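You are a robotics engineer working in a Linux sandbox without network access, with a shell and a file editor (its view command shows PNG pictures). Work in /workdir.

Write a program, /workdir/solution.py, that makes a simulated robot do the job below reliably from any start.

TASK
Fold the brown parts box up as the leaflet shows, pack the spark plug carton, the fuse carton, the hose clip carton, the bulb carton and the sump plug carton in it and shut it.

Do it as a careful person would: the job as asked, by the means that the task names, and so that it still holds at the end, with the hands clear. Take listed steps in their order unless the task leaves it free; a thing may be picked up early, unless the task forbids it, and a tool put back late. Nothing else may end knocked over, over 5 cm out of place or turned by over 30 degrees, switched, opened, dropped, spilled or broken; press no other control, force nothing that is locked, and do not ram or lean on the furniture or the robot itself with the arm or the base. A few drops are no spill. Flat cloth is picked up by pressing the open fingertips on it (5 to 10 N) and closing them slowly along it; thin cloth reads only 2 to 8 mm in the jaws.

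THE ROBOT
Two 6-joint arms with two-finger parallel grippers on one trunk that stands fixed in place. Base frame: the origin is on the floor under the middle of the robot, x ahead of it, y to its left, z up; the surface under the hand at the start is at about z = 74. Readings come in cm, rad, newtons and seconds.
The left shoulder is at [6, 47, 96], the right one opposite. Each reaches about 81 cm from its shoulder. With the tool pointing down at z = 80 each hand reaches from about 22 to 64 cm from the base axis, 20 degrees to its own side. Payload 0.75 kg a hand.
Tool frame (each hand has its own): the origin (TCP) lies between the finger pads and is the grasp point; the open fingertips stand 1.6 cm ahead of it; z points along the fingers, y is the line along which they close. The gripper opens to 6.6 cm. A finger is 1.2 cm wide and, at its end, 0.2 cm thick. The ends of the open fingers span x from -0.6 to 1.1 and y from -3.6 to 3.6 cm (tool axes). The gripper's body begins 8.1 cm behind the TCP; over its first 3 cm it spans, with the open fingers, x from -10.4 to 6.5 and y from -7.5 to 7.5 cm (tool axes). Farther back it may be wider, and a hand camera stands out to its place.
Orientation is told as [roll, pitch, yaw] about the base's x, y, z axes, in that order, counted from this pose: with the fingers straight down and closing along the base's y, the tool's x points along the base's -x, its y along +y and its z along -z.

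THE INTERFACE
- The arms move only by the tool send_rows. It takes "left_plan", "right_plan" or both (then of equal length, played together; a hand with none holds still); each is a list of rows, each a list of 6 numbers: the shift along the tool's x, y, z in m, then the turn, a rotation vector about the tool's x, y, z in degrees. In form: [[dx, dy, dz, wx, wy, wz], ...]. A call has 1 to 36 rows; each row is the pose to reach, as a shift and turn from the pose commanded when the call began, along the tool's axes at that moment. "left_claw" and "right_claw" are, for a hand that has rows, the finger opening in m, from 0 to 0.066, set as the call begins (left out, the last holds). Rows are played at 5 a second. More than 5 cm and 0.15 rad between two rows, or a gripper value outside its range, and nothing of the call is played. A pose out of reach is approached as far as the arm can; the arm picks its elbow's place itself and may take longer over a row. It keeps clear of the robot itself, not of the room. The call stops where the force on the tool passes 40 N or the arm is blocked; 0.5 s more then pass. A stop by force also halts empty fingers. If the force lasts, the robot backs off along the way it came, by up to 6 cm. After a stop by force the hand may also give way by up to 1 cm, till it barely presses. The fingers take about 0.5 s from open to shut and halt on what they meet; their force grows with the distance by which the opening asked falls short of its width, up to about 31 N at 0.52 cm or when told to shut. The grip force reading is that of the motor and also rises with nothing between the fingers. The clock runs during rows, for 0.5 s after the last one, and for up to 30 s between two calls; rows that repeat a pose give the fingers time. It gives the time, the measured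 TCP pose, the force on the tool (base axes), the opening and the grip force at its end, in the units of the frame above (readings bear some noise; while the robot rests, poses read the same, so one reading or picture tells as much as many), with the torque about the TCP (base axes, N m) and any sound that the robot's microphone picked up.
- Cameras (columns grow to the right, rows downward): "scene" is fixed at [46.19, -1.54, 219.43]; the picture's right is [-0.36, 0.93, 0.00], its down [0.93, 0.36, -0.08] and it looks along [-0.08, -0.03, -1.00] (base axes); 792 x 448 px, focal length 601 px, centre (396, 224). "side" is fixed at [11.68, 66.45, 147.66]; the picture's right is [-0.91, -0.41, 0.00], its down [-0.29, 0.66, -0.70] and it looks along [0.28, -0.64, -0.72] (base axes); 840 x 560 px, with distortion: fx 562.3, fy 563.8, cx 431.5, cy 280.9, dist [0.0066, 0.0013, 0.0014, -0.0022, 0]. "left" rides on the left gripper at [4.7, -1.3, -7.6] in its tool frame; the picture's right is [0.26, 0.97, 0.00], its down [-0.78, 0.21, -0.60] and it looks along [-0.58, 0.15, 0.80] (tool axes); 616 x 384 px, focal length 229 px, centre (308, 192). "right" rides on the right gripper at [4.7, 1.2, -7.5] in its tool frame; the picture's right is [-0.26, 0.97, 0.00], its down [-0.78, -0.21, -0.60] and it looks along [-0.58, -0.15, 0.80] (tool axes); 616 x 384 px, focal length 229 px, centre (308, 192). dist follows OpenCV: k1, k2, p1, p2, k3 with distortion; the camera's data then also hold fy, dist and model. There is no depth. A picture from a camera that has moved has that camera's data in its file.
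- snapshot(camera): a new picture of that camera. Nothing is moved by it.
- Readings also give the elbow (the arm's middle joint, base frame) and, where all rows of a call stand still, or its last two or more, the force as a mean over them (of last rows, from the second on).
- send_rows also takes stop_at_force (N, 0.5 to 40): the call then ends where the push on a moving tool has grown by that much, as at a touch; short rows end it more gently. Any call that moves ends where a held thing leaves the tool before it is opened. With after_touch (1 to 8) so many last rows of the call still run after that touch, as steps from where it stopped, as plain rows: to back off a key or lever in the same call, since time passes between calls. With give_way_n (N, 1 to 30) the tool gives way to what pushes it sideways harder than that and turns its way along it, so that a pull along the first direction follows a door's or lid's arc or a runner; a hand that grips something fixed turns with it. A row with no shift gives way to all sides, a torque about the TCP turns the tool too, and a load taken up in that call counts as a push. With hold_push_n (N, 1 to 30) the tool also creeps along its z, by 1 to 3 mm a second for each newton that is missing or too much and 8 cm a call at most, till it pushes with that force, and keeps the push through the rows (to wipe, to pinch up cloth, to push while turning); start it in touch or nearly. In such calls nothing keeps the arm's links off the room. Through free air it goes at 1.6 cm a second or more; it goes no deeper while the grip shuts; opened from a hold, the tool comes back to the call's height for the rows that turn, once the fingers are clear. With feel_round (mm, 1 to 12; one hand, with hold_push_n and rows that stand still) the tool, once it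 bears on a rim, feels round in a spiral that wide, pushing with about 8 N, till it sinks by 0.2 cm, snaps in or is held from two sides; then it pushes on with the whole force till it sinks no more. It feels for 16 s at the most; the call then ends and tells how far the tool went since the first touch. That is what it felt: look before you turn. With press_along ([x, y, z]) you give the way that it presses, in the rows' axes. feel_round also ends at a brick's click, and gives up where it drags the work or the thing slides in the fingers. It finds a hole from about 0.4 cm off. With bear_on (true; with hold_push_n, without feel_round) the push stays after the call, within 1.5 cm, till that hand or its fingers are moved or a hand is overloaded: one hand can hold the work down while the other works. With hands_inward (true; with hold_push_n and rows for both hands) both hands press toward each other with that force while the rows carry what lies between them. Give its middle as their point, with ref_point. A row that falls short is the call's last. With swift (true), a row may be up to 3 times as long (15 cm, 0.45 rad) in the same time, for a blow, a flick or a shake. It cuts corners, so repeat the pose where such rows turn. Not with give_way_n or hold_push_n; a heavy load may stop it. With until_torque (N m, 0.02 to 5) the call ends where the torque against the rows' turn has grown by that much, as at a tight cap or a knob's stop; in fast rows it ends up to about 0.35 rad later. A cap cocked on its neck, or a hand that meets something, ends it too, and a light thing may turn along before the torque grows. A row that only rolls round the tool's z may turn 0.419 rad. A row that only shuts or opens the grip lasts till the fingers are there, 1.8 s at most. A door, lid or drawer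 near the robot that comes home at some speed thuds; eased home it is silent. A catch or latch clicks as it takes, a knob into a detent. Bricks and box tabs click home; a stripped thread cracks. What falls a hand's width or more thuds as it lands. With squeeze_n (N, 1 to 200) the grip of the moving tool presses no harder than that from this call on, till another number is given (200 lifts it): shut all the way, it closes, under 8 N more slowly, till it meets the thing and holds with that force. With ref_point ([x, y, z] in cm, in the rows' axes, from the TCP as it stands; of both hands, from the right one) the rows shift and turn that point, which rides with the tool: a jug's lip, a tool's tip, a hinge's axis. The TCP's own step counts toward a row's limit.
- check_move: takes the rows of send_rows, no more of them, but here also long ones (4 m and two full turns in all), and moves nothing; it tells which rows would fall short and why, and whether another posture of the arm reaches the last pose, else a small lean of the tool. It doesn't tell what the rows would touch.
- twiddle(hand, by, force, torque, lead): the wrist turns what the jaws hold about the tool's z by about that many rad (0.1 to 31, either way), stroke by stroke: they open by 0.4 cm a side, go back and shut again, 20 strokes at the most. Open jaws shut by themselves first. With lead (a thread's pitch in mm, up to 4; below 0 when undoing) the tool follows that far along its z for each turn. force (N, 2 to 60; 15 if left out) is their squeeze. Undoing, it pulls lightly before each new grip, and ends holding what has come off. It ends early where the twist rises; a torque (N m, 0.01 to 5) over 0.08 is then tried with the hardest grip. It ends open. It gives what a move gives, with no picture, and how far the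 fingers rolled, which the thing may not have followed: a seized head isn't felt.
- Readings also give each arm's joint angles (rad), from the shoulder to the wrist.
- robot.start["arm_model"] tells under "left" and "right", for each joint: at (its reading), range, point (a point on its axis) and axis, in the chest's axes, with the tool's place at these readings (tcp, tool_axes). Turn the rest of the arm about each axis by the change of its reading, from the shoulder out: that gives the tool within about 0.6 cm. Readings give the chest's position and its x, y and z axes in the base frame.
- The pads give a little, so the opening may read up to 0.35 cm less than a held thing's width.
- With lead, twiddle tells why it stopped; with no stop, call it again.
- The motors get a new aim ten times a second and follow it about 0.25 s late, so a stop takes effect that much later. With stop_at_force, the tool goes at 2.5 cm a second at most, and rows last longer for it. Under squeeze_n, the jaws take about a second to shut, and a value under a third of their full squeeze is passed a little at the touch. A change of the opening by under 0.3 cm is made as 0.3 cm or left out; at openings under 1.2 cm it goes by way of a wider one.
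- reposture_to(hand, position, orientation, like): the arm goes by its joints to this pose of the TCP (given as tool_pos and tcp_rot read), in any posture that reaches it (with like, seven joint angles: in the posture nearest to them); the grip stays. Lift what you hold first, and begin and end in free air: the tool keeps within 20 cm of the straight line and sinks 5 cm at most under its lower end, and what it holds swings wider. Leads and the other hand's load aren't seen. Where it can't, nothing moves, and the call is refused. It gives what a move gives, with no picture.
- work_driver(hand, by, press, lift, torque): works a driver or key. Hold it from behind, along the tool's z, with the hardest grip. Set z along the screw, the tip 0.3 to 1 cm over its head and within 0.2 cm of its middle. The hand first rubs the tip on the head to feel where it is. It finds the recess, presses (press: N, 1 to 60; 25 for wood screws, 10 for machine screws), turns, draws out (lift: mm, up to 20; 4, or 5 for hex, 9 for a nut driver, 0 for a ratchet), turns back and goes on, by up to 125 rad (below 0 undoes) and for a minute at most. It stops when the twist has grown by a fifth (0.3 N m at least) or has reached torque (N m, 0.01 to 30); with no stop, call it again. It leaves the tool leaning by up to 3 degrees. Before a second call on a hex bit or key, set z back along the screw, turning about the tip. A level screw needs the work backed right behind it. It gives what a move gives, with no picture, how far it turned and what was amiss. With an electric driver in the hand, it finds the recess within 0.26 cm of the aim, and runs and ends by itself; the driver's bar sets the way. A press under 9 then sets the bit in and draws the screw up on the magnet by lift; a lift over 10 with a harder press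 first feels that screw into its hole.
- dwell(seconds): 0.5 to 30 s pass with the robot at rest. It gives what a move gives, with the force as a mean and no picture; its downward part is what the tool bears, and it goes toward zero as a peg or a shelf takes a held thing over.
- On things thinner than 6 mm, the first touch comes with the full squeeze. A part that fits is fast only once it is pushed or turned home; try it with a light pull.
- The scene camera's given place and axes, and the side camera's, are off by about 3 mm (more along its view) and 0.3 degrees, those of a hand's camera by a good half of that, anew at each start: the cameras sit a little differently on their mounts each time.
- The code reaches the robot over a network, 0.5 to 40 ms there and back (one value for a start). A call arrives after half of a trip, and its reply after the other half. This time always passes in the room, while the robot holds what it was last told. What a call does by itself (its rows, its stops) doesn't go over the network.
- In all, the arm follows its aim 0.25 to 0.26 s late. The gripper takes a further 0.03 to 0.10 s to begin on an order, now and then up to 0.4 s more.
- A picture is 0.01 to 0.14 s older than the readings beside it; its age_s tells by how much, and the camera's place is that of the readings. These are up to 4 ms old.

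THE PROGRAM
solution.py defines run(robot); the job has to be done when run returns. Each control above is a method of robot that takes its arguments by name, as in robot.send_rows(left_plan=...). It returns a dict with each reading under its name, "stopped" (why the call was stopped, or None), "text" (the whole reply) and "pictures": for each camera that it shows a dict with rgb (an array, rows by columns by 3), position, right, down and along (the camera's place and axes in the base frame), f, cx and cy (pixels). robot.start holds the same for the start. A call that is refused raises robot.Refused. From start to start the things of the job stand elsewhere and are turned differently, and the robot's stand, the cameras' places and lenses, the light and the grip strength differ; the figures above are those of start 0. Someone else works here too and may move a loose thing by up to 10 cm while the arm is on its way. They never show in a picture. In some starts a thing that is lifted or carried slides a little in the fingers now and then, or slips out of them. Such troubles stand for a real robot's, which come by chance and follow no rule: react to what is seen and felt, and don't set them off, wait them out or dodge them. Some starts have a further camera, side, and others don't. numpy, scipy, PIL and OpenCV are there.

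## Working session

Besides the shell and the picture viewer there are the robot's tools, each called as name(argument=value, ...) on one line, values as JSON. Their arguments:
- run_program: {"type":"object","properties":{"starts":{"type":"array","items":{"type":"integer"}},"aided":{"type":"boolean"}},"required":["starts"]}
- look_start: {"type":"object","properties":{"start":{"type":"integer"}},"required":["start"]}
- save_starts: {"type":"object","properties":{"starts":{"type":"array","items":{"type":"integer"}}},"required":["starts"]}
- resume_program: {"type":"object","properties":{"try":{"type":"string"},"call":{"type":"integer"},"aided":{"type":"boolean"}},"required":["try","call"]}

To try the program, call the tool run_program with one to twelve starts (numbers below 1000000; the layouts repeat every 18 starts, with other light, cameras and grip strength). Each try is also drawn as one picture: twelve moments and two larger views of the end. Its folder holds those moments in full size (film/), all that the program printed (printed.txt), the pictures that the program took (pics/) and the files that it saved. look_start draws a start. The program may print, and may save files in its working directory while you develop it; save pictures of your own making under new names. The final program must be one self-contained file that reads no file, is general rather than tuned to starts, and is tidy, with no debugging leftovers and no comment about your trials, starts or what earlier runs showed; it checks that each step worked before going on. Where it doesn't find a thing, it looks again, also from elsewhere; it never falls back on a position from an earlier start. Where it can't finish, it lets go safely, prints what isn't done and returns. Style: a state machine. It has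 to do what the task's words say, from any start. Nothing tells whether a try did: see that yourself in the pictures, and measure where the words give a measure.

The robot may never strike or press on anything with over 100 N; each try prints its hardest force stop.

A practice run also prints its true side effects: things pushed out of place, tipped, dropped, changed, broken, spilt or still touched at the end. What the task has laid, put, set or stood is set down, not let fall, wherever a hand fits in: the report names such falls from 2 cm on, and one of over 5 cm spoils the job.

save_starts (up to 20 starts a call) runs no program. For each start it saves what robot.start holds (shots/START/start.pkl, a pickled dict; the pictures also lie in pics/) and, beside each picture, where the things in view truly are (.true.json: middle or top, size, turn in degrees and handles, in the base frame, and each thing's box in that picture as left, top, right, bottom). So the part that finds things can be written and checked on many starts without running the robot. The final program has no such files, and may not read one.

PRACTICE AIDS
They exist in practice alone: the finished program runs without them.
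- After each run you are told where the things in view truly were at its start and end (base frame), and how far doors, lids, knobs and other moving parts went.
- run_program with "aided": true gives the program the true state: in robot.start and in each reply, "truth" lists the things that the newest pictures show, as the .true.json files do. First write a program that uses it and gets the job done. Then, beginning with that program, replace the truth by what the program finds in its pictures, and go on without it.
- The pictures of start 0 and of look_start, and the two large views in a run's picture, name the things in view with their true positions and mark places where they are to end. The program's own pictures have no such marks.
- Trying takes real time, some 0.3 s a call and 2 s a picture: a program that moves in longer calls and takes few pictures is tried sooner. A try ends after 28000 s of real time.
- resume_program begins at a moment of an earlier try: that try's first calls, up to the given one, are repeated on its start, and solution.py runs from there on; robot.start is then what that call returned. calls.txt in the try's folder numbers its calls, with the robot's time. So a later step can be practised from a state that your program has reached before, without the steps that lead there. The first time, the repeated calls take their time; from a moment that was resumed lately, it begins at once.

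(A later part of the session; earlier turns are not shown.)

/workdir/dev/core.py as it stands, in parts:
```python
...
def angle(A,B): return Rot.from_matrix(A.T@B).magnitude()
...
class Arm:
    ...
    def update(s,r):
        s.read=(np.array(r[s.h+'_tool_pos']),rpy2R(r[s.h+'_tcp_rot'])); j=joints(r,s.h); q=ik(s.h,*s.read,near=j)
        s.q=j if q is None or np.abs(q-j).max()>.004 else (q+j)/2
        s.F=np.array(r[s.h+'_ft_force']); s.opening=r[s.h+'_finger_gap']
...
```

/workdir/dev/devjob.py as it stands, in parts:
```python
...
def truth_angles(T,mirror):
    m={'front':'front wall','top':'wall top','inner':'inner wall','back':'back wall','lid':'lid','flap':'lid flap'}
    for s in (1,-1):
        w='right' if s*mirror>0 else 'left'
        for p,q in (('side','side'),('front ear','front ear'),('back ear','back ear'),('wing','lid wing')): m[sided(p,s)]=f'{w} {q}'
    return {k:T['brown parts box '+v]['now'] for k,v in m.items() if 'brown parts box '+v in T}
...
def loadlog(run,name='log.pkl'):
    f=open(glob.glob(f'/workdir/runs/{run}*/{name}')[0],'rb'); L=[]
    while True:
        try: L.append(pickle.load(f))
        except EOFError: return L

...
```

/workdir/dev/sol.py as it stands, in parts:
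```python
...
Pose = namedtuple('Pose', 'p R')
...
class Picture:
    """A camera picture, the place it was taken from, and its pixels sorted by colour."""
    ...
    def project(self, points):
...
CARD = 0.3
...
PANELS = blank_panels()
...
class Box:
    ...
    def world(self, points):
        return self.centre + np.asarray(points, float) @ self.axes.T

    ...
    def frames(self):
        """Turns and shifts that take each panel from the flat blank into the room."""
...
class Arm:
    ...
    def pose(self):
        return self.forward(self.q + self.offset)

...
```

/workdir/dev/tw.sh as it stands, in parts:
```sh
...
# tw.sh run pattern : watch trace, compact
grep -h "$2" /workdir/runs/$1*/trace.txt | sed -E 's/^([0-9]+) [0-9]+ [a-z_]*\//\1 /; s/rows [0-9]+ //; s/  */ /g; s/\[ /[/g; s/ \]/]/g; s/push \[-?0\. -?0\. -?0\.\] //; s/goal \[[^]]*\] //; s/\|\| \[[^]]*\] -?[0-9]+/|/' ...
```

```bash
cd /workdir; cat dev/devjob.py; ls start0 start0/pics; grep -n "PANELS\|HINGES" src/b_vision.py | head; sed -n '/^PANELS/,/^class Box/p' src/b_vision.py | head -80
```

```text
import sys, pickle, time, traceback, glob, functools, os
sys.path.insert(0,'/workdir/dev')
import sol
from sol import *
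np.set_printoptions(precision=2,suppress=True,linewidth=200)
def truth_angles(T,mirror):
    m={'front':'front wall','top':'wall top','inner':'inner wall','back':'back wall','lid':'lid','flap':'lid flap'}
    for s in (1,-1):
        w='right' if s*mirror>0 else 'left'
        for p,q in (('side','side'),('front ear','front ear'),('back ear','back ear'),('wing','lid wing')): m[sided(p,s)]=f'{w} {q}'
    return {k:T['brown parts box '+v]['now'] for k,v in m.items() if 'brown parts box '+v in T}
class Proxy:
    def __init__(s,r): s.r=r; s.start=r.start; s.Refused=r.Refused; s.n=0; s.T={}; s.fresh={}; s.clock=0; s.job=None; s.watch=None; s.cams=['scene']; s.clicks=0
    def __getattr__(s,name):
        f=getattr(s.r,name)
        def call(**k):
            s.n+=1; x=f(**k); s.clock=x.get('clock',s.clock)
            if x.get('truth'):
                t=x['truth']; s.fresh={a['name']:a for a in (t['things'] if isinstance(t,dict) else t)}; s.T.update(s.fresh)
            if x.get('stopped'): print(f'   !! call {s.n} stopped:',x['stopped'],'|',x['text'][:150].replace('\n',' '))
            for h in re.findall(r'heard:.*',x['text']): print(f'   !! call {s.n}',h); s.clicks+=h.count('click')
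            if name!='snapshot':
                j=s.job; extra=''
                if s.watch:
                    new={}
                    for cam in s.cams:
                        y=s.r.snapshot(camera=cam); s.n+=1; t=y['truth']; new.update({a['name']:a for a in (t['things'] if isinstance(t,dict) else t)}); s.T.update(new)
                        pickle.dump(dict(n=s.n,tag=j.stack[-1] if j.stack else '',cam=cam,pic=y['pictures'][cam],T=dict(s.T)),open('watch.pkl','ab'))
                    t=truth_angles(new,j.box.mirror); b=s.T['brown parts box']
                    extra=f" || {j.box.local(np.array(b['centre']))[:2]} {math.degrees(wrap(math.radians(b['yaw'])-j.box.yaw)):.0f} "+' '.join(f"{t[h]:.1f}" if h in t else '?' for h in s.watch)
                    if s.watch[:3]==['front','top','inner'] and all(h in t for h in s.watch[:3]):
                        P=j.on_inner_wall([t[h] for h in s.watch[:3]],5.17); extra+=f' foot {P[1]:.2f} {P[2]:.2f}'
                with open('trace.txt','a') as o:
                    for a in j.arms:
                        if name=='send_rows' and a.name+'_plan' in k:
                            b=j.box; L=(lambda p:b.local(p)) if b else (lambda p:p); A=b.axes if b else np.eye(3)
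                            q=np.delete(x[a.name+'_joint angles'],2); P=a.forward(q+a.offset)
                            o.write(f"{s.n} {s.clock:.0f} {'/'.join(j.stack[-2:])} {a.name[0]} rows {len(k[a.name+'_plan'])} goal {L(a.goal.p)} off {(P.p-a.goal.p)@A} F {np.array(x[a.name+'_ft_force'])@A} push {a.push@A} gap {x[a.name+'_finger_gap']}{extra}\n")
            return x
        return call
class Dev(Job):
    stack=[]
    def __init__(s,robot):
        p=Proxy(robot); p.start=dict(p.start); p.start.setdefault('pictures',{}); super().__init__(p); p.job=s; s.pics=[]
    def keep(s,tag):
        d={k:v for k,v in s.__dict__.items() if k not in('robot','pics') and not callable(v)}
        pickle.dump((s.robot.n,tag,d),open('states.pkl','ab'))
    def resume(s,run,n):
        f=open(glob.glob(f'/workdir/runs/{run:03d}_start{startno()}/states.pkl')[0],'rb'); st=None
        while True:
            try: k,tag,d=pickle.load(f)
            except EOFError: break
            if k==n: st=d
        s.gains={c:1.0 for c in ('scene','left','right','side')}; s.__dict__.update(st); s.robot.n=n
    def logpic(s,p,cam):
        pickle.dump(dict(n=s.robot.n,tag='/'.join(s.stack[-2:]),cam=cam,pic=p.data,pose=tuple(p.pose),slack=p.slack,box=copy.deepcopy(s.box),cartons=copy.deepcopy(s.cartons),T=dict(s.robot.T),fresh=list(s.robot.fresh),arms=copy.deepcopy(s.arms)),open('log.pkl','ab')); return p
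    def hand_picture(s,arm): return s.logpic(super().hand_picture(arm),arm.name)
    def scene_picture(s): return s.logpic(super().scene_picture(),'scene')
    def boxerr(s):
        b=s.robot.T.get('brown parts box'); o=f'box {s.box.centre[:2]} {math.degrees(s.box.yaw):.1f}'
        if b: o+=f" err {s.box.centre[:2]-b['centre'][:2]} {math.degrees(wrap(s.box.yaw-math.radians(b['yaw']))):.1f}"
        return o
    def look(s,ranges=None,viewer=None,*a,**k):
        r=super().look(ranges,viewer,*a,**k); t=truth_angles(s.robot.T,s.box.mirror)
        print(f'      look@{s.robot.n}',s.boxerr(),' '.join(f"{h}={r[h]:.0f}({t.get(h,'')})" for h in HINGES if h in (ranges or {}) or abs(t.get(h,r[h])-r[h])>7)); return r
    def carterr(s,c):
        t=s.robot.T.get(c.name+' carton'); o=f'{c.name} {c.pose.p} {c.size}'
        if t: o+=f" err {c.pose.p-t['centre']} {(math.degrees(math.atan2(c.pose.R[1,0],c.pose.R[0,0]))-t['yaw']+90)%180-90:.0f} tilt {t.get('tilt')}"
        return o
    def spot(s,arm,c,*a,**k):
        r=super().spot(arm,c,*a,**k); print(f'      spot@{s.robot.n} moved {r:.1f}',s.carterr(c)); return r
    def find_cartons(s):
        super().find_cartons()
        for c in s.cartons: print('      ',s.carterr(c))
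    def calibrate_on_blank(s):
        super().calibrate_on_blank(); print('      ',s.boxerr())
        for a in s.arms: print('      ',a.name,np.degrees(a.offset),a.mount[:3],np.degrees(a.mount[3:]))
    def pry(s,*a,**k):
        e=super().pry(*a,**k); print('      ground %.2f'%e.root[2]); return e
def traced(name):
    def f(s,*a,**k):
        args=[x if isinstance(x,(int,str)) else round(x,1) if isinstance(x,float) else x.name if hasattr(x,'name') else x if type(x) is tuple else '' for x in a]
        print('  '*len(s.stack)+f'{name}{[x for x in args if x!=""] or ""} @{s.robot.n} t={s.robot.clock:.0f}'); s.keep(name)
        s.stack.append(name)
        try: return getattr(Job,name)(s,*a,**k)
        finally: s.stack.pop()
    return f
for name in [x.name.lower() for x in State]+'come_clear take_stock drag_box set_aside slide transfer set_down hold_down start_panel raise_side crease_side turn_front_ear sweep_back_ear raise_front roll_front clamp_front latch_front turn_wing iron_wing crease_flap raise_back sweep_lid tuck_flap press_lid pack_carton'.split():
    if hasattr(Job,name): setattr(Dev,name,traced(name))
def practice(body):
    def run(robot):
        sys.stdout=open('out.txt','w',buffering=1); t0=time.time(); g=Dev(robot)
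        try: body(g)
        except SystemError as e: print('ABORT',e)
        except Exception: print(traceback.format_exc()[-1500:])
        g.keep('end'); print('end @%d t=%.0f real %.0f cpu %.0f'%(g.robot.n,g.robot.clock,time.time()-t0,time.process_time()))
    return run
def loadlog(run,name='log.pkl'):
    f=open(glob.glob(f'/workdir/runs/{run}*/{name}')[0],'rb'); L=[]
    while True:
        try: L.append(pickle.load(f))
        except EOFError: return L

def startno(): return int(os.getcwd().rsplit('start',1)[1])
def watched(g,name,hinges,cams=('scene',)):
    f=getattr(g,name)
    def w(*a,**k):
        g.robot.watch=hinges; g.robot.cams=list(cams)
        try: return f(*a,**k)
        finally: g.robot.watch=None
    setattr(g,name,w)
start0:
pics

start0/pics:
000_left.json
000_left.png
000_right.json
000_right.png
000_scene.json
000_scene.png
000_side.json
000_side.png
175:    return name is not None and (name == hinge or carried_by(hinge, PANELS[name].parent))
181:    for number, (name, panel) in enumerate(PANELS.items()):
182:        hinges = [each for other, each in PANELS.items() if name in (other, each.parent) and each.parent]
199:PANELS = blank_panels()
200:HINGES = list(PANELS)[1:]
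201:CARRIES = np.array([[carried_by(hinge, name) for hinge in HINGES] for name in PANELS])
203:BOUNDS = np.array([half_planes(panel.outline) for panel in PANELS.values()])
216:        self.angle = dict.fromkeys(HINGES, 0.0)
231:        for name in HINGES:
232:            panel = PANELS[name]
PANELS = blank_panels()
HINGES = list(PANELS)[1:]
CARRIES = np.array([[carried_by(hinge, name) for hinge in HINGES] for name in PANELS])
RIM_PANEL, RIM_POINT, RIM_ALONG, RIM_FACE, RIM_CUT = rim_samples()
BOUNDS = np.array([half_planes(panel.outline) for panel in PANELS.values()])
Contour = namedtuple('Contour', 'panel point pixel normal free')


class Box:
```

```bash
cd /workdir; sed -n '/^def blank_panels/,/^def carried_by/p' src/b_vision.py; ls pics | head -30; ls dev/old | head -40; cd runs/083*; cat out.txt; grep "||" trace.txt | sed -E 's/ rows [0-9]+//; s/ push [^]]*\]//' | cut -c1-220 | tail -22
```

```text
def blank_panels():
    """The flat blank in the box frame: x along the front wall, y from the front toward the lid."""
    def mirrored(corners):
        return [(-x, y) for x, y in reversed(corners)]

    def panel(parent, pivot, axis, corners):
        return Panel(parent, vec(*pivot, CARD / 2), axis, np.array(corners))

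    panels = {}
    for name, parent, hinge, corners in (
            ('floor', None, 0, [(10.17, -7.42), (10.17, 7.42)]),
            ('front', 'floor', -7.42, [(10.2, -12.72), (10.2, -7.42)]),
            ('top', 'front', -12.72, [(9.85, -13.4), (9.85, -12.72)]),
            ('inner', 'top', -13.4, [(9.62, -18.57), (9.85, -13.4)]),
            ('back', 'floor', 7.42, [(10.2, 7.42), (10.2, 12.69)]),
            ('lid', 'back', 12.69, [(9.75, 12.69), (9.75, 26.49)]),
            ('flap', 'lid', 26.49, [(9.2, 26.49), (8.05, 31.0)])):
        panels[name] = panel(parent, (0, hinge), np.sign(hinge) * X, corners + mirrored(corners))
    wall = [(10.17, -7.09), (15.48, -7.09), (15.48, 7.09), (10.17, 7.09)]
    ear = [(10.48, 7.09), (15.27, 7.09), (15.27, 11.15), (14.25, 13.08), (10.48, 13.08)]
    front_ear = [(x, -y) for x, y in reversed(ear)]
    wing = [(9.69, 13.25), (10.64, 13.5), (11.3, 13.95), (12.19, 14.85), (13.3, 16.5),
            (14.2, 18.2), (14.2, 24.15), (9.69, 25.95)]
    for side in (1, -1):
        for part, parent, pivot, axis, corners in (
                ('side', 'floor', (side * 10.17, 0), -side * Y, wall),
                ('front ear', sided('side', side), (0, -7.09), -X, front_ear),
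                ('back ear', sided('side', side), (0, 7.09), X, ear),
                ('wing', 'lid', (side * 9.69, 0), -side * Y, wing)):
            panels[sided(part, side)] = panel(parent, pivot, axis, corners if side > 0 else mirrored(corners))
    return panels


def sided(part, side):
    return ('near ' if side > 0 else 'far ') + part


def carried_by(hinge, name):
p1.py
t.py
t1.py
t3.py
t4.py
t5.py
t6.py
t7.py
back_wall @287 t=0
      look@290 box [41.31  4.15] 183.4 err [-0.09 -0.05] 0.4 far front ear=82(89.6)
  set_aside['sump plug'] @290 t=0
    transfer['sump plug'] @290 t=0
      spot@295 moved 0.3 sump plug [ 33.5  -35.96  75.1 ] [5.5 4.  2.2] err [-0.1  -0.06  0.  ] -0 tilt 0
      set_down['sump plug'] @304 t=541
      spot@315 moved 0.2 sump plug [ 33.9  -43.77  75.1 ] [5.5 4.  2.2] err [0.   0.03 0.  ] -1 tilt 0
  drag_box @315 t=554
      look@320 box [41.31  4.16] 183.4 err [-0.09 -0.04] 0.4 far front ear=82(89.6)
      look@328 box [35.93  2.28] 181.1 err [-0.07 -0.02] 0.1 far front ear=82(89.6)
  hold_down['left', 15.5, 38] @328 t=573
      look@333 box [35.97  2.25] 181.0 err [-0.03 -0.05] 0.0 far front ear=82(89.6)
  start_panel['right', 48, 0.8] @337 t=582
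      ground 0.05
      look@355 box [36.    2.25] 181.0 err [-0.   -0.05] 0.0 flap=21(20.6) far front ear=82(89.6)
  hold_down['left', 0, 22] @357 t=606
      look@362 box [35.97  2.2 ] 181.0 err [-0.03 -0.  ] 0.0 near front ear=83(89.6) far front ear=82(89.6)
  raise_back[np.float64(0.0)] @365 t=614
      look@400 box [36.14  2.05] 181.3 err [-0.06 -0.05] 0.3 back=43(42.3) lid=-1(4.9) far front ear=81(89.6)
wings @400 t=647
  hold_down['left', 0.5, 28] @400 t=647
      look@405 box [36.14  2.06] 181.3 err [-0.06 -0.04] 0.3 far front ear=80(89.6)
  turn_wing[-1, 112] @408 t=655
      look@441 box [36.31  1.76] 181.4 err [ 0.01 -0.14] 0.4 lid=-2(8.6) far front ear=80(89.6) far wing=65(63.4)
  iron_wing[-1, 152] @441 t=678
      look@471 box [35.53  1.44] 174.0 err [0.03 0.04] -0.0 lid=-0(8.6) far front ear=80(89.6) far wing=63(63.4)
  iron_wing[-1, 167] @471 t=704
      look@501 box [35.    1.09] 167.4 err [-0.1  -0.01] 0.4 lid=-1(8.6) near front ear=82(89.6) far front ear=80(89.6) far wing=64(63.4)
  iron_wing[-1, 168] @501 t=728
      look@531 box [35.33  0.76] 165.7 err [-0.07 -0.04] -0.3 lid=-2(8.6) near front ear=82(89.6) far front ear=81(89.6) far wing=63(63.4)
Traceback (most recent call last):
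  File "/workdir/dev/devjob.py", line 93, in run
    try: body(g)
         ~~~~^^^
  File "solution.py", line 8, in run
    g.back_wall(); g.wings()
                   ~~~~~~~^^
  File "/workdir/dev/devjob.py", line 85, in f
    try: return getattr(Job,name)(s,*a,**k)
                ~~~~~~~~~~~~~~~~~^^^^^^^^^^
  File "/workdir/dev/sol.py", line 1979, in wings
    self.overbend(wing, partial(self.iron_wing, side), 152, 87, 95)
    ~~~~~~~~~~~~~^^^^^^^^^^^^^^^^^^^^^^^^^^^^^^^^^^^^^^^^^^^^^^^^^^
  File "/workdir/dev/sol.py", line 1903, in overbend
    raise Trouble(f'the {hinge} springs back to {self.box.angle[hinge]:.0f} degrees')
sol.Trouble: the far wing springs back to 63 degrees

end @531 t=752 real 413 cpu 13
450 684 wings/iron_wing r goal [-15.14  21.45  14.37] off [ 0.11  0.1  -0.17] F [-0.91 -0.28 -1.3 ] gap 4.03 || [ 0.01 -0.14] -0 38.7 ? ? ? 63.4
453 685 wings/iron_wing r goal [-15.14  19.55  11.44] off [-0.03  0.06 -0.11] F [3.64 1.81 0.8 ] gap 4.03 || [ 0.01 -0.04] -0 38.7 ? ? ? 63.4
456 688 wings/iron_wing r goal [-10.34  19.55  11.44] off [-0.45  0.27 -0.03] F [-7.02 -0.73 -1.5 ] gap 4.03 || [ 0.11 -0.04] -0 36.6 ? ? ? 91.1
459 691 wings/iron_wing r goal [-6.54 19.37 11.55] off [-1.39  1.38  0.36] F [-9.99  4.64  2.3 ] gap 2.46 || [0.72 0.34] -6 39.7 ? ? ? 95.2
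465 702 wings/iron_wing r goal [-13.44  19.29  11.6 ] off [-0.02  0.2  -0.12] F [ 3.42  0.72 -0.2 ] gap 4.24 || [0.82 0.34] -7 42.9 ? ? ? 63.4
468 704 wings/iron_wing r goal [-13.44  23.65  18.31] off [-0.25  0.35 -0.01] F [-2.01 -0.45 -1.1 ] gap 4.24 || [0.82 0.34] -7 42.9 ? ? ? 63.4
474 706 wings/iron_wing r goal [-15.14  23.14  19.04] off [-0.06 -0.07 -0.26] F [-2.67 -1.39 -0.2 ] gap 4.24 || [-0.07  0.03] 0 42.9 ? ? ? 63.4
477 707 wings/iron_wing r goal [-15.14  20.69  15.27] off [ 0.23 -0.03 -0.61] F [1.63 1.68 0.6 ] gap 4.24 || [-0.07  0.03] 0 42.9 ? ? ? 63.4
480 708 wings/iron_wing r goal [-15.14  20.69  15.27] off [-0.17  0.05  0.04] F [ 0.15 -0.49 -0.9 ] gap 4.24 || [-0.07  0.03] 0 42.9 ? ? ? 63.4
483 710 wings/iron_wing r goal [-15.14  18.78  12.33] off [-0.11  0.08  0.06] F [1.98 1.22 0.7 ] gap 4.24 || [-0.07  0.03] 0 42.9 ? ? ? 63.4
486 712 wings/iron_wing r goal [-10.34  18.78  12.33] off [-0.55  0.3   0.17] F [-6.98 -2.45 -1.7 ] gap 4.25 || [0.03 0.04] -1 40.8 ? ? ? 90.0
489 715 wings/iron_wing r goal [-6.54 19.07 12.15] off [-1.82  1.17  0.6 ] F [-11.79   3.08   0.8 ] gap 1.36 || [0.49 0.39] -7 42.6 ? ? ? 93.9
495 726 wings/iron_wing r goal [-13.44  18.53  12.5 ] off [-0.06  0.19  0.04] F [1.66 1.38 0.5 ] gap 4.17 || [0.49 0.39] -7 42.1 ? ? ? 63.4
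498 728 wings/iron_wing r goal [-13.44  22.88  19.21] off [-0.11  0.21 -0.03] F [-0.54 -0.56 -1.5 ] gap 4.17 || [0.4  0.38] -7 42.2 ? ? ? 63.4
504 730 wings/iron_wing r goal [-15.14  23.27  18.9 ] off [-0.2  -0.03 -0.23] F [-2.71 -0.71 -0.6 ] gap 4.17 || [-0.1  -0.04] -0 42.2 ? ? ? 63.4
507 731 wings/iron_wing r goal [-15.14  20.81  15.13] off [ 0.13  0.04 -0.36] F [1.69 1.61 0.7 ] gap 4.17 || [-0.1  -0.04] -0 42.3 ? ? ? 63.4
510 732 wings/iron_wing r goal [-15.14  20.81  15.13] off [-0.11  0.   -0.02] F [ 0.5   0.52 -1.5 ] gap 4.17 || [-0.1  -0.04] -0 42.3 ? ? ? 63.4
513 734 wings/iron_wing r goal [-15.14  18.91  12.19] off [-0.1  -0.19 -0.04] F [2.39 1.66 0.6 ] gap 4.17 || [-0.1  -0.04] -0 42.3 ? ? ? 63.4
516 736 wings/iron_wing r goal [-10.34  18.91  12.19] off [-0.91  0.01  0.17] F [-9.27 -2.99 -2.2 ] gap 4.17 || [-0.1  -0.04] -0 41.6 ? ? ? 89.3
519 739 wings/iron_wing r goal [-6.54 19.23 11.98] off [-4.02  1.09  0.88] F [-30.6   -6.13  -5.1 ] gap 1.23 || [-0.09  0.38] -2 43.3 ? ? ? 85.4
525 751 wings/iron_wing r goal [-13.44  18.66  12.36] off [-0.18  0.17 -0.15] F [ 2.79  1.75 -0.1 ] gap 4.25 || [-0.46  0.19] -2 43.0 ? ? ? 63.4
528 752 wings/iron_wing r goal [-13.44  23.01  19.06] off [-0.08  0.12 -0.06] F [-1.94 -1.87 -0.5 ] gap 4.25 || [-0.46  0.19] -2 43.1 ? ? ? 63.4
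```

```bash
cd /workdir; sed -n '/^class Box/,/^CARTONS/p' src/b_vision.py | head -190; cat dev/w.py
```

```text
class Box:
    """Where the box lies and how far its hinges are folded.

    The box frame is mirrored if need be, so that its x always points to the robot.
    """

    def __init__(self, centre, yaw):
        self.centre, self.yaw = centre, yaw
        self.mirror = -1 if math.cos(yaw) > 0 else 1
        self.angle = dict.fromkeys(HINGES, 0.0)

    @property
    def axes(self):
        return rot(Z * self.yaw) * [self.mirror, 1, 1]

    def world(self, points):
        return self.centre + np.asarray(points, float) @ self.axes.T

    def local(self, points):
        return (points - self.centre) @ self.axes

    def frames(self):
        """Turns and shifts that take each panel from the flat blank into the room."""
        frames = {'floor': (self.axes, self.centre)}
        for name in HINGES:
            panel = PANELS[name]
            (R, t), fold = frames[panel.parent], rot(panel.axis * math.radians(self.angle[name]))
            frames[name] = R @ fold, t + R @ (panel.pivot - fold @ panel.pivot)
        return [np.array(column) for column in zip(*frames.values())]

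    def surface(self):
        """Points all over the card."""
        flat = grid((-15.4, 15.4), (-18.5, 30.9), step=0.4)
        within = (BOUNDS @ np.column_stack([flat, np.ones(len(flat))]).T).max(1) <= 0
        flat = np.column_stack([flat, np.full(len(flat), CARD / 2)])
        return np.vstack([flat[inside] @ R.T + t for inside, R, t in zip(within, *self.frames())])

    def shadow(self, eye):
        """The panels' outlines as they fall on the table when seen from a point."""
        for panel, R, t in zip(PANELS.values(), *self.frames()):
            rays = np.insert(panel.outline, 2, CARD / 2, 1) @ R.T + t - eye
            yield eye + rays * (TABLE - eye[2]) / rays[:, 2:]

    def contour(self, picture):
        """The rims that show against the room (free) or against card well behind them."""
        (R, t), eye = self.frames(), picture.pose.p
        point = np.einsum('nij,nj->ni', R[RIM_PANEL], RIM_POINT) + t[RIM_PANEL]
        along, face = np.einsum('nij,nj->ni', R[RIM_PANEL], RIM_ALONG), R[RIM_PANEL, :, 2]
        out, face, view = np.cross(along, face) * self.mirror, face * RIM_FACE[:, None], unit(eye - point)
        across = unit(np.cross(along, view))
        across *= np.sign(dot(across, face + out))[:, None]
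        face_seen, cut_seen = dot(view, face) > 0, dot(view, out) > 0
        cut_width = CARD * dot(view, out) * picture.data['f'] / np.linalg.norm(eye - point, axis=1)
        ridge = face_seen & RIM_CUT & (cut_width > 2.5) & (point[:, 2] > TABLE + 1)
        shown = (ridge | (face_seen != cut_seen)) & (picture.sample('clear', picture.project(point)[None])[0] > 0)
        panel, point, along, across, ridge = (each[shown] for each in (RIM_PANEL, point, along, across, ridge))
        origin = np.einsum('pji,pj->pi', R, eye - t)[:, None]

        def depth_behind(targets):
            rays = (targets - eye) @ R
            with np.errstate(all='ignore'):
                ratio = (CARD / 2 - origin[..., 2]) / rays[..., 2]
                spot = origin + rays * ratio[..., None]
                spot[..., 2] = 1
                hit = (ratio > 0) & ((spot @ BOUNDS.transpose(0, 2, 1)).max(2) <= 0)
            hit[panel, np.arange(len(panel))] = False
            return (np.where(hit, ratio, np.inf).min(0) - 1) * np.linalg.norm(targets - eye, axis=1)

        behind = np.minimum(depth_behind(point + 0.2 * across), depth_behind(point + 0.38 * across))
        keep = (depth_behind(point) > -0.6) & ((behind > 1.2) | ridge)
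        pixel = picture.project(point)
        normal = unit(picture.project(point + 0.05 * along) - pixel)[:, ::-1] * [1, -1]
        normal *= np.sign(dot(normal, picture.project(point + 0.05 * across) - pixel))[:, None]
        return Contour(panel[keep], point[keep], pixel[keep], normal[keep], (np.isinf(behind) & ~ridge)[keep])

    def search(self, picture, yaws):
        """Find the box anywhere on the table, by its silhouette at its present folds."""
        seen = picture.from_above('card') - picture.from_above('table')
        outlines = [points[:, :2] - self.centre[:2] for points in self.shadow(picture.pose.p)]
        radius, best = 72, (0,)
        seen = np.pad(seen, radius)
        allowed = (abs(MAP_X - 42) < 22)[:, None] & (abs(MAP_Y) < 32)
        for yaw in yaws:
            shape = np.zeros((2 * radius + 1,) * 2, np.float32)
            for outline in outlines:
                cells = outline @ rot(Z * (yaw - self.yaw))[:2, :2].T / MAP_CELL + radius
                cv2.fillConvexPoly(shape, np.round(cells[:, ::-1]).astype(np.int32), 1)
            shape = 2 * shape - cv2.dilate(shape, disc(3))
            score = cv2.matchTemplate(seen, shape, cv2.TM_CCORR) * allowed / abs(shape).sum()
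            best = max(best, (score.max(), yaw, score.argmax()))
        if best[0] < 0.45:
            return False
        self.centre, self.yaw = MAP_POINTS.reshape(-1, 3)[best[2]].copy(), best[1]
        return True

    def evidence(self, pictures):
        """How well the pictures bear out the present pose and folds, in rim samples."""
        total = 0.0
        for picture in pictures:
            rim = self.contour(picture)
            if len(rim.pixel):
                _, to_table, shade = picture.edges(rim.pixel, rim.normal, 1.5)
                inside = picture.sample('table', (rim.pixel - 3 * rim.normal)[None])[0]
                outside = picture.sample('card', (rim.pixel + 3 * rim.normal)[None])[0]
                edge = np.maximum(to_table, shade).max(1).clip(0, 1)
                total += np.sum(edge - 0.4 - inside - 0.6 * outside * rim.free)
        return total

    def scan(self, pictures, hinge, low, high):
        """Find a hinge's angle within a range; tell by how much it beats any rival angle."""
        angles = np.arange(low, high + 1, 3.0)
        guess, scores = self.angle[hinge], []
        for self.angle[hinge] in angles:
            scores.append(self.evidence(pictures) - 0.02 * abs(self.angle[hinge] - guess))
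        self.angle[hinge] = best = angles[np.argmax(scores)]
        return max(scores) - np.max(scores, where=abs(angles - best) > 14, initial=min(scores))

    def fit(self, pictures, loose=(), ignore=(), shift=(0.6, 2.0), reaches=(12, 8, 5, 4, 3)):
        """Refine pose, folds and the cameras' places on the rims; tell the share of rims matched.

        The loose hinges may turn freely; what the ignored ones carry is left out.
        """
        leeway = np.concatenate(
            [[shift[0], shift[0], math.radians(shift[1])],
             [math.radians(8 if hinge in loose else 1.5 if self.angle[hinge] else 0.05) for hinge in HINGES]]
            + [np.repeat([each.slack[0], math.radians(each.slack[1])], 3) for each in pictures])
        used = ~CARRIES[:, [HINGES.index(hinge) for hinge in ignore]].any(1)
        moved, first = np.zeros(len(leeway)), 3 + len(HINGES)
        for reach in reaches:
            rows, errors, weights, count = [np.zeros((0, len(leeway)))], [[]], [[]], 0
            for k, picture in enumerate(pictures):
                rim = self.contour(picture)
                rim = Contour(*(column[used[rim.panel]] for column in rim))
                if len(rim.pixel):
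                    error, weight = rim_offsets(picture, rim, reach)
                    own, camera = self.slopes(picture, rim)
                    rows.append(np.zeros((len(error), len(leeway))))
                    rows[-1][:, :first], rows[-1][:, first + 6 * k:first + 6 * k + 6] = own, camera
                    errors.append(error)
                    weights.append(weight)
                    count += len(error)
            slope, error, weight = np.vstack(rows), np.concatenate(errors), np.concatenate(weights)
            step, scale = np.zeros(len(leeway)), max(0.7, reach / 6)
            for _ in range(4):
                trust = weight / (scale ** 2 + (error - slope @ step) ** 2) / 4
                step = np.linalg.solve(slope.T @ (slope * trust[:, None]) + np.diag(leeway ** -2),
                                       slope.T @ (trust * error) - moved / leeway ** 2)
            moved += step
            self.centre, self.yaw = self.centre + vec(*step[:2], 0), self.yaw + step[2]
            for hinge, change in zip(HINGES, np.degrees(step[3:first])):
                self.angle[hinge] += change if hinge in loose or self.angle[hinge] else 0
            for picture, change in zip(pictures, step[first:].reshape(-1, 6)):
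                picture.pose = Pose(picture.pose.p + change[:3], rot(change[3:]) @ picture.pose.R)
        return np.sum((weight > 0) & (abs(error - slope @ step) < 1.5)) / (count + 20)

    def slopes(self, picture, rim):
        """How each rim sample moves across its edge with pose and folds, and with the camera."""
        pull = np.stack([dot(picture.project(rim.point + 0.01 * axis) - rim.pixel, rim.normal) / 0.01
                         for axis in (X, Y, Z)], 1)
        R, t = self.frames()
        columns = [pull[:, 0], pull[:, 1], np.cross(rim.point - self.centre, pull)[:, 2]]
        for k, hinge in enumerate(HINGES):
            pivot, axis = R[k + 1] @ PANELS[hinge].pivot + t[k + 1], R[k + 1] @ PANELS[hinge].axis
            columns.append(np.cross(rim.point - pivot, pull) @ axis * self.mirror * CARRIES[rim.panel, k])
        return np.column_stack(columns), -np.hstack([pull, np.cross(rim.point - picture.pose.p, pull)])


def rim_offsets(picture, rim, reach):
    """How far, in pixels, the picture's edges lie from the model's rims, and their weights."""
    offsets, to_table, shade = picture.edges(rim.pixel, rim.normal, reach)
    edge = np.where(rim.free[:, None], to_table, shade * (reach <= 5))
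    peaks = (edge > 0.5) & (edge >= np.roll(edge, 1, 1)) & (edge >= np.roll(edge, -1, 1))
    best = np.argmax(peaks * np.sqrt(abs(edge)) * np.exp(-(offsets / reach) ** 2), 1)[:, None]
    around = np.take_along_axis(edge, (best + np.arange(-2, 3)).clip(0, len(offsets) - 1), 1).clip(0) ** 2
    error = offsets[best[:, 0]] + 0.5 * (around @ np.arange(-2, 3)) / (around.sum(1) + 1e-9)
    return error, peaks.any(1) * np.where(rim.free, 1.0, 0.3)


# ---------------------------------------------------------------- the cartons

CARTONS = {'spark plug': ('green', (9.0, 2.3, 2.3)), 'fuse': ('red', (7.0, 2.8, 2.0)),
# w.py run cam n,n,n [x0,y0,x1,y1] [width]
from devjob import *
name='watch.pkl' if glob.glob(f'/workdir/runs/{sys.argv[1]}*/watch.pkl') and not os.environ.get('LOG') else 'log.pkl'
L=[l for l in loadlog(sys.argv[1],name) if l['cam'] in sys.argv[2].split(',')]
ns=[int(x) for x in sys.argv[3].split(',')]; L=[min(L,key=lambda l:abs(l['n']-n)) for n in ns]
W=int(sys.argv[5]) if len(sys.argv)>5 else 640; ims=[]
for l in L:
    im=l['pic']['rgb'][:,:,::-1]
    if len(sys.argv)>4 and sys.argv[4]!='-': x0,y0,x1,y1=map(int,sys.argv[4].split(',')); im=im[y0:y1,x0:x1]
    H=ims[0].shape[0] if ims else W*im.shape[0]//im.shape[1]
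    im=cv2.resize(im,(W,H),interpolation=cv2.INTER_CUBIC); im=(255*(im/255.)**.7).astype(np.uint8)
    cv2.putText(im,f"{l['n']} {l['tag'][-20:]}",(4,16),0,.55,(0,255,255),2); ims.append(im)
k=min(len(ims),1920//W)
while len(ims)%k: ims.append(ims[0]*0)
cv2.imwrite('/workdir/dev/v.png',np.vstack([np.hstack(ims[i:i+k]) for i in range(0,len(ims),k)]))
```

```bash
cd /workdir/dev; cat > t_ov.py <<'E'
from devjob import *
run,n=sys.argv[1],int(sys.argv[2])
L=[l for l in loadlog(run) if n-3<=l['n']<=n]
ims=[]
for l in L:
    print(l['n'],l['cam'],{h:round(l['box'].angle[h]) for h in ('back','lid','flap','far wing','near wing')}, {k:v for k,v in truth_angles(l['T'],l['box'].mirror).items() if k in('back','lid','flap','far wing','near wing')}, [x for x in l['fresh'] if 'lid' in x or 'back w' in x])
    pic=Picture(l['pic'],pose=Pose(*l['pose']))
    im=cv2.resize(l['pic']['rgb'][:,:,::-1],None,fx=2,fy=2,interpolation=cv2.INTER_CUBIC); im=(255*(im/255.)**.7).astype(np.uint8)
    for col,upd in (((0,0,255),{}),((255,0,0),truth_angles(l['T'],l['box'].mirror))):
        b=copy.deepcopy(l['box']); b.angle.update(upd)
        for (name,p),R,t in zip(PANELS.items(),*b.frames()):
            if name in('back','lid','flap','far wing','near wing'):
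                P=np.insert(p.outline,2,CARD/2,1)@R.T+t
                if ((P-pic.pose.p)@pic.pose.R[:,2]).min()<1: continue
                cv2.polylines(im,[np.round(pic.project(P)*2+.5).astype(np.int32)],True,col,1,cv2.LINE_AA)
    if l['cam']=='scene':
        c=pic.project(l['box'].world((0,12,5))[None])[0]*2; x,y=map(int,c); im=cv2.resize(im[max(0,y-140):y+140,x-225:x+225],(1232,768),interpolation=cv2.INTER_CUBIC)
    ims.append(cv2.resize(im,(800,500),interpolation=cv2.INTER_AREA))
while len(ims)%2: ims.append(ims[0]*0)
cv2.imwrite('v.png',np.vstack([np.hstack(ims[i:i+2]) for i in range(0,len(ims),2)]))
E
python t_ov.py 083 471
```

```text
469 left {'back': 40, 'lid': -2, 'flap': 3, 'far wing': 65, 'near wing': 0} {'back': 42.9, 'lid': 8.6, 'flap': 2.7, 'near wing': 0.5, 'far wing': 63.4} ['brown parts box back wall', 'brown parts box left lid wing']
470 right {'back': 40, 'lid': -2, 'flap': 3, 'far wing': 65, 'near wing': 0} {'back': 42.9, 'lid': 8.6, 'flap': 2.7, 'near wing': 0.5, 'far wing': 63.4} ['brown parts box back wall', 'brown parts box left lid wing']
471 scene {'back': 40, 'lid': -2, 'flap': 3, 'far wing': 65, 'near wing': 0} {'back': 42.9, 'lid': 8.6, 'flap': 2.7, 'near wing': 0.5, 'far wing': 63.4} ['brown parts box back wall', 'brown parts box left lid wing']
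```

View /workdir/dev/v.png

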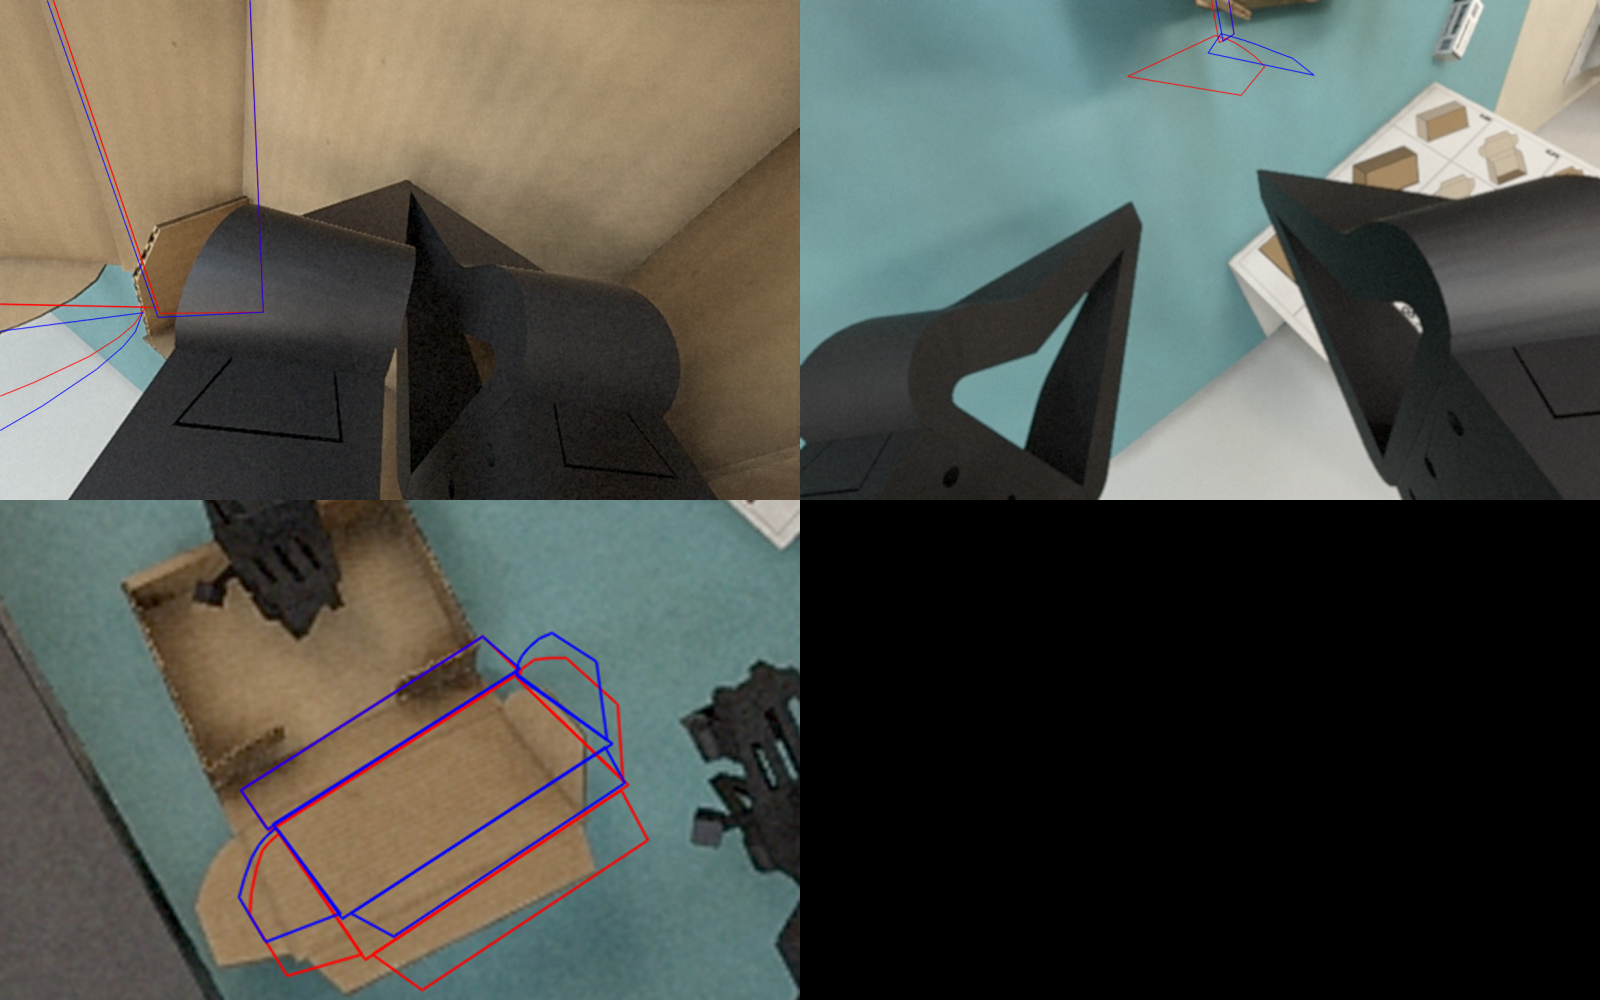

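```bash
cd /workdir/dev; sed -i "s/b=copy.deepcopy(l\['box'\]); b.angle.update(upd)/b=copy.deepcopy(l['box']); b.angle.update(upd); tb=l['T']['brown parts box']; b.centre[:2]=tb['centre'][:2]; b.yaw=math.radians(tb['yaw'])/" t_ov.py; python t_ov.py 083 471; python - <<'E'
import cv2
im=cv2.imread('/workdir/dev/v.png'); cv2.imwrite('/workdir/dev/v.png',cv2.resize(im[500:,:800],None,fx=1.5,fy=1.5,interpolation=cv2.INTER_CUBIC))
E
```

```text
469 left {'back': 40, 'lid': -2, 'flap': 3, 'far wing': 65, 'near wing': 0} {'back': 42.9, 'lid': 8.6, 'flap': 2.7, 'near wing': 0.5, 'far wing': 63.4} ['brown parts box back wall', 'brown parts box left lid wing']
470 right {'back': 40, 'lid': -2, 'flap': 3, 'far wing': 65, 'near wing': 0} {'back': 42.9, 'lid': 8.6, 'flap': 2.7, 'near wing': 0.5, 'far wing': 63.4} ['brown parts box back wall', 'brown parts box left lid wing']
471 scene {'back': 40, 'lid': -2, 'flap': 3, 'far wing': 65, 'near wing': 0} {'back': 42.9, 'lid': 8.6, 'flap': 2.7, 'near wing': 0.5, 'far wing': 63.4} ['brown parts box back wall', 'brown parts box left lid wing']
```

View /workdir/dev/v.png

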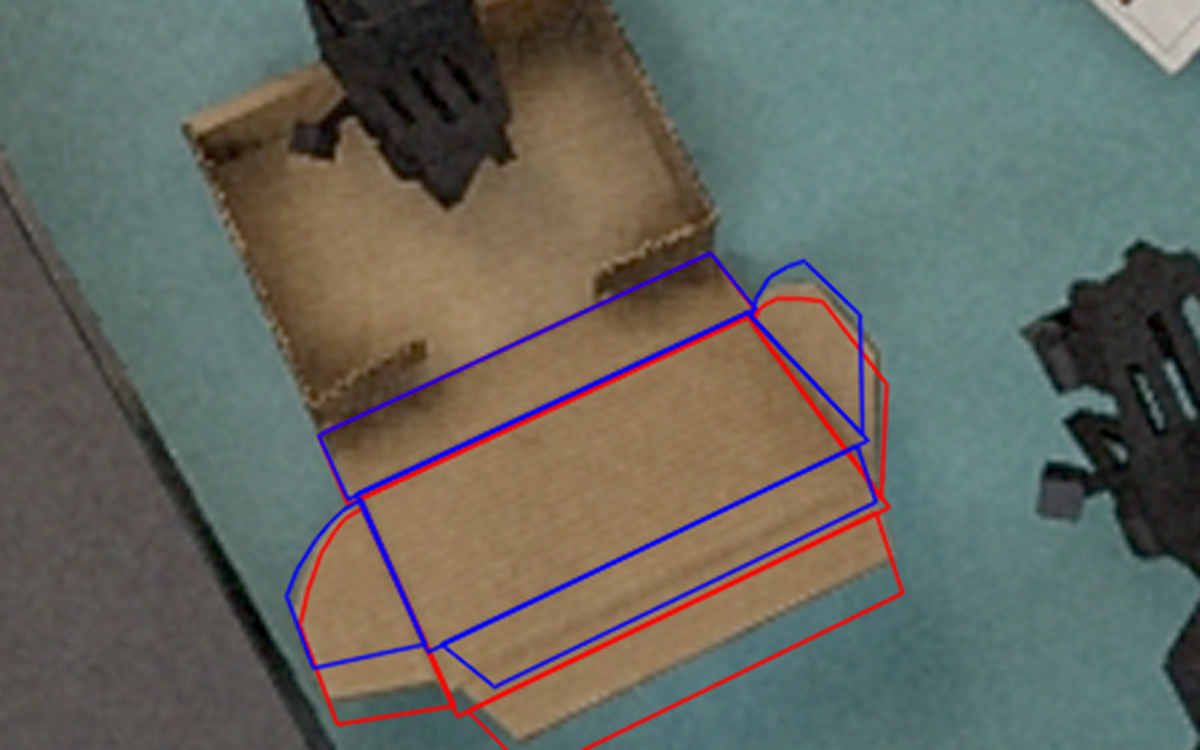

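```bash
cd /workdir/dev; cat t_wing.py; cat ed.py; cd ../runs/083*; grep "||" trace.txt | sed -E 's/ rows [0-9]+//; s/ push [^]]*\]//' | cut -c1-200 | head -22
```

```text
from dry2 import *
np.set_printoptions(precision=2,suppress=True,linewidth=200)
g=Dry(0); g.find_blank(); g.box=g.placed(PACKING_PLACE)
A=g.rear
for fold in ((43,12),(43,0),(48,18)):
  g.box.angle.update(back=fold[0],lid=fold[1]); print(fold)
  for side in (1,-1):
    for a in (0,36,70,112):
        P=g.at_wing(side,max(a,36),3*cos(a),3*sin(a),20); B=Pose(P.p-8*P.R[:,2],P.R); print(side,a,A.inverse(P),A.inverse(B),round(np.linalg.norm(A.wrist(B)),1))
    for u in (5.2,-3.4):
        P=g.at_wing(side,0,u,1,0); B=Pose(P.p-8*P.R[:,2],P.R); print(side,'iron',u,A.inverse(P),A.inverse(B),round(np.linalg.norm(A.wrist(B)),1))
import glob
def _f(k): return glob.glob(f'/workdir/src/{k}_*.py')[0]
def sub(k,a,b,n=1):
    s=open(_f(k)).read(); assert s.count(a)>=1,(k,a); assert n==0 or s.count(a)==1,('many',k,a); open(_f(k),'w').write(s.replace(a,b))
def cut(k,a,b,new):
    """replace from the start of a up to the start of b"""
    s=open(_f(k)).read(); i=s.index(a); j=s.index(b,i) if b else len(s); open(_f(k),'w').write(s[:i]+new+s[j:]); return s[i:j]
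368 615 back_wall/raise_back r goal [-0.25 32.51  6.76] off [ 0.07  0.13 -0.24] F [-1.    0.22  0.6 ] gap 4.58 || [-0.03 -0.  ] -0 ? ? 20.6
371 617 back_wall/raise_back r goal [-0.25 31.41  3.36] off [ 0.06  0.09 -0.28] F [0.72 0.89 1.  ] gap 4.58 || [-0.03 -0.  ] -0 ? ? 20.6
374 620 back_wall/raise_back r goal [-0.25 28.11  6.76] off [ 0.21 -0.38  0.06] F [-1.   -0.08 -3.3 ] gap 4.58 || [-0.03 -0.  ] -0 ? 4.9 22.2
377 622 back_wall/raise_back r goal [-0.25 27.92 11.95] off [ 0.32 -0.36 -0.15] F [ 0.29 -0.31 -2.4 ] gap 1.59 || [-0.03 -0.  ] -0 ? ? 23.8
380 624 back_wall/raise_back r goal [-0.25 27.22 11.25] off [-0.03  0.21 -0.2 ] F [1.84 2.07 1.7 ] gap 1.6 || [-0.03 -0.  ] -0 ? ? 24.7
383 626 back_wall/raise_back r goal [-0.25 27.22 11.25] off [-0.07  0.3  -0.27] F [2.   5.87 0.8 ] gap 0.2 || [-0.13 -0.  ] -0 ? ? 18.6
386 631 back_wall/raise_back r goal [-0.25  5.81 22.73] off [-0.11  0.26  0.44] F [3.68 4.64 2.2 ] gap 0.2 || [-0.13 -0.  ] -0 90.5 ? -20.5
392 643 back_wall/raise_back r goal [-0.25 21.29 18.22] off [-0.14  0.31  0.28] F [1.26 3.18 6.2 ] gap 0.18 || [-0.13  0.1 ] -0 47.8 ? 9.1
395 645 back_wall/raise_back r goal [-0.25 24.69 24.34] off [ 0.13  0.21 -0.18] F [-1.21 -0.58 -2.  ] gap 6.6 || [-0.13  0.1 ] -0 43.3 ? 2.9
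411 657 wings/turn_wing r goal [-15.54  21.82  19.08] off [ 0.05  0.04 -0.03] F [ 4.94  1.69 -0.8 ] gap 6.6 || [-0.16  0.16] -0 41.8 ? ? ? 0.3
414 658 wings/turn_wing r goal [-14.29  20.27  15.04] off [-0.    0.04 -0.37] F [-5.04 -1.79 -0.4 ] gap 6.6 || [-0.16  0.16] -0 41.8 ? ? ? 0.3
417 660 wings/turn_wing r goal [-14.29  20.27  15.04] off [-0.12 -0.06 -0.01] F [-3.83 -1.22 -0.4 ] gap 6.6 || [-0.16  0.16] -0 41.8 ? ? ? 0.3
420 661 wings/turn_wing r goal [-13.32  19.07  11.9 ] off [-0.05 -0.06  0.09] F [0.4  0.19 0.9 ] gap 6.6 || [-0.16  0.16] -0 41.8 ? ? ? 0.3
423 663 wings/turn_wing r goal [-13.32  19.07  11.9 ] off [ 0.07 -0.04 -0.16] F [-0.17  1.4   4.  ] gap 0.49 || [-0.16  0.16] -0 30.2 ? ? ? 30.2
426 668 wings/turn_wing r goal [-8.27 16.52 13.56] off [-0.07 -0.07  0.56] F [-1.22 -0.77  2.4 ] gap 0.21 || [-0.16  0.16] -0 38.1 9.1 2.7 ? 110.8
432 675 wings/turn_wing r goal [-11.16  16.53  13.54] off [-0.27  0.16  0.42] F [1.04 1.98 2.2 ] gap 0.23 || [-0.16  0.16] -0 36.7 ? ? ? 67.1
435 676 wings/turn_wing r goal [-11.16  16.53  13.54] off [-0.41  0.09  0.42] F [-0.79  0.42  0.4 ] gap 4.03 || [-0.16  0.16] -0 38.7 ? ? ? 63.4
438 678 wings/turn_wing r goal [-12.22  18.51  21.22] off [-0.07  0.19  0.03] F [-0.81 -0.48 -0.8 ] gap 4.03 || [-0.16  0.16] -0 38.7 ? ? ? 63.4
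444 681 wings/iron_wing r goal [-15.14  23.9   18.15] off [-0.11  0.12 -0.32] F [-3.52 -0.92 -0.4 ] gap 4.03 || [ 0.01 -0.14] -0 38.7 ? ? ? 63.4
447 683 wings/iron_wing r goal [-15.14  21.45  14.37] off [ 0.18 -0.11 -0.23] F [-0.89  0.62  0.6 ] gap 4.03 || [ 0.01 -0.14] -0 38.7 ? ? ? 63.4
450 684 wings/iron_wing r goal [-15.14  21.45  14.37] off [ 0.11  0.1  -0.17] F [-0.91 -0.28 -1.3 ] gap 4.03 || [ 0.01 -0.14] -0 38.7 ? ? ? 63.4
453 685 wings/iron_wing r goal [-15.14  19.55  11.44] off [-0.03  0.06 -0.11] F [3.64 1.81 0.8 ] gap 4.03 || [ 0.01 -0.04] -0 38.7 ? ? ? 63.4
```

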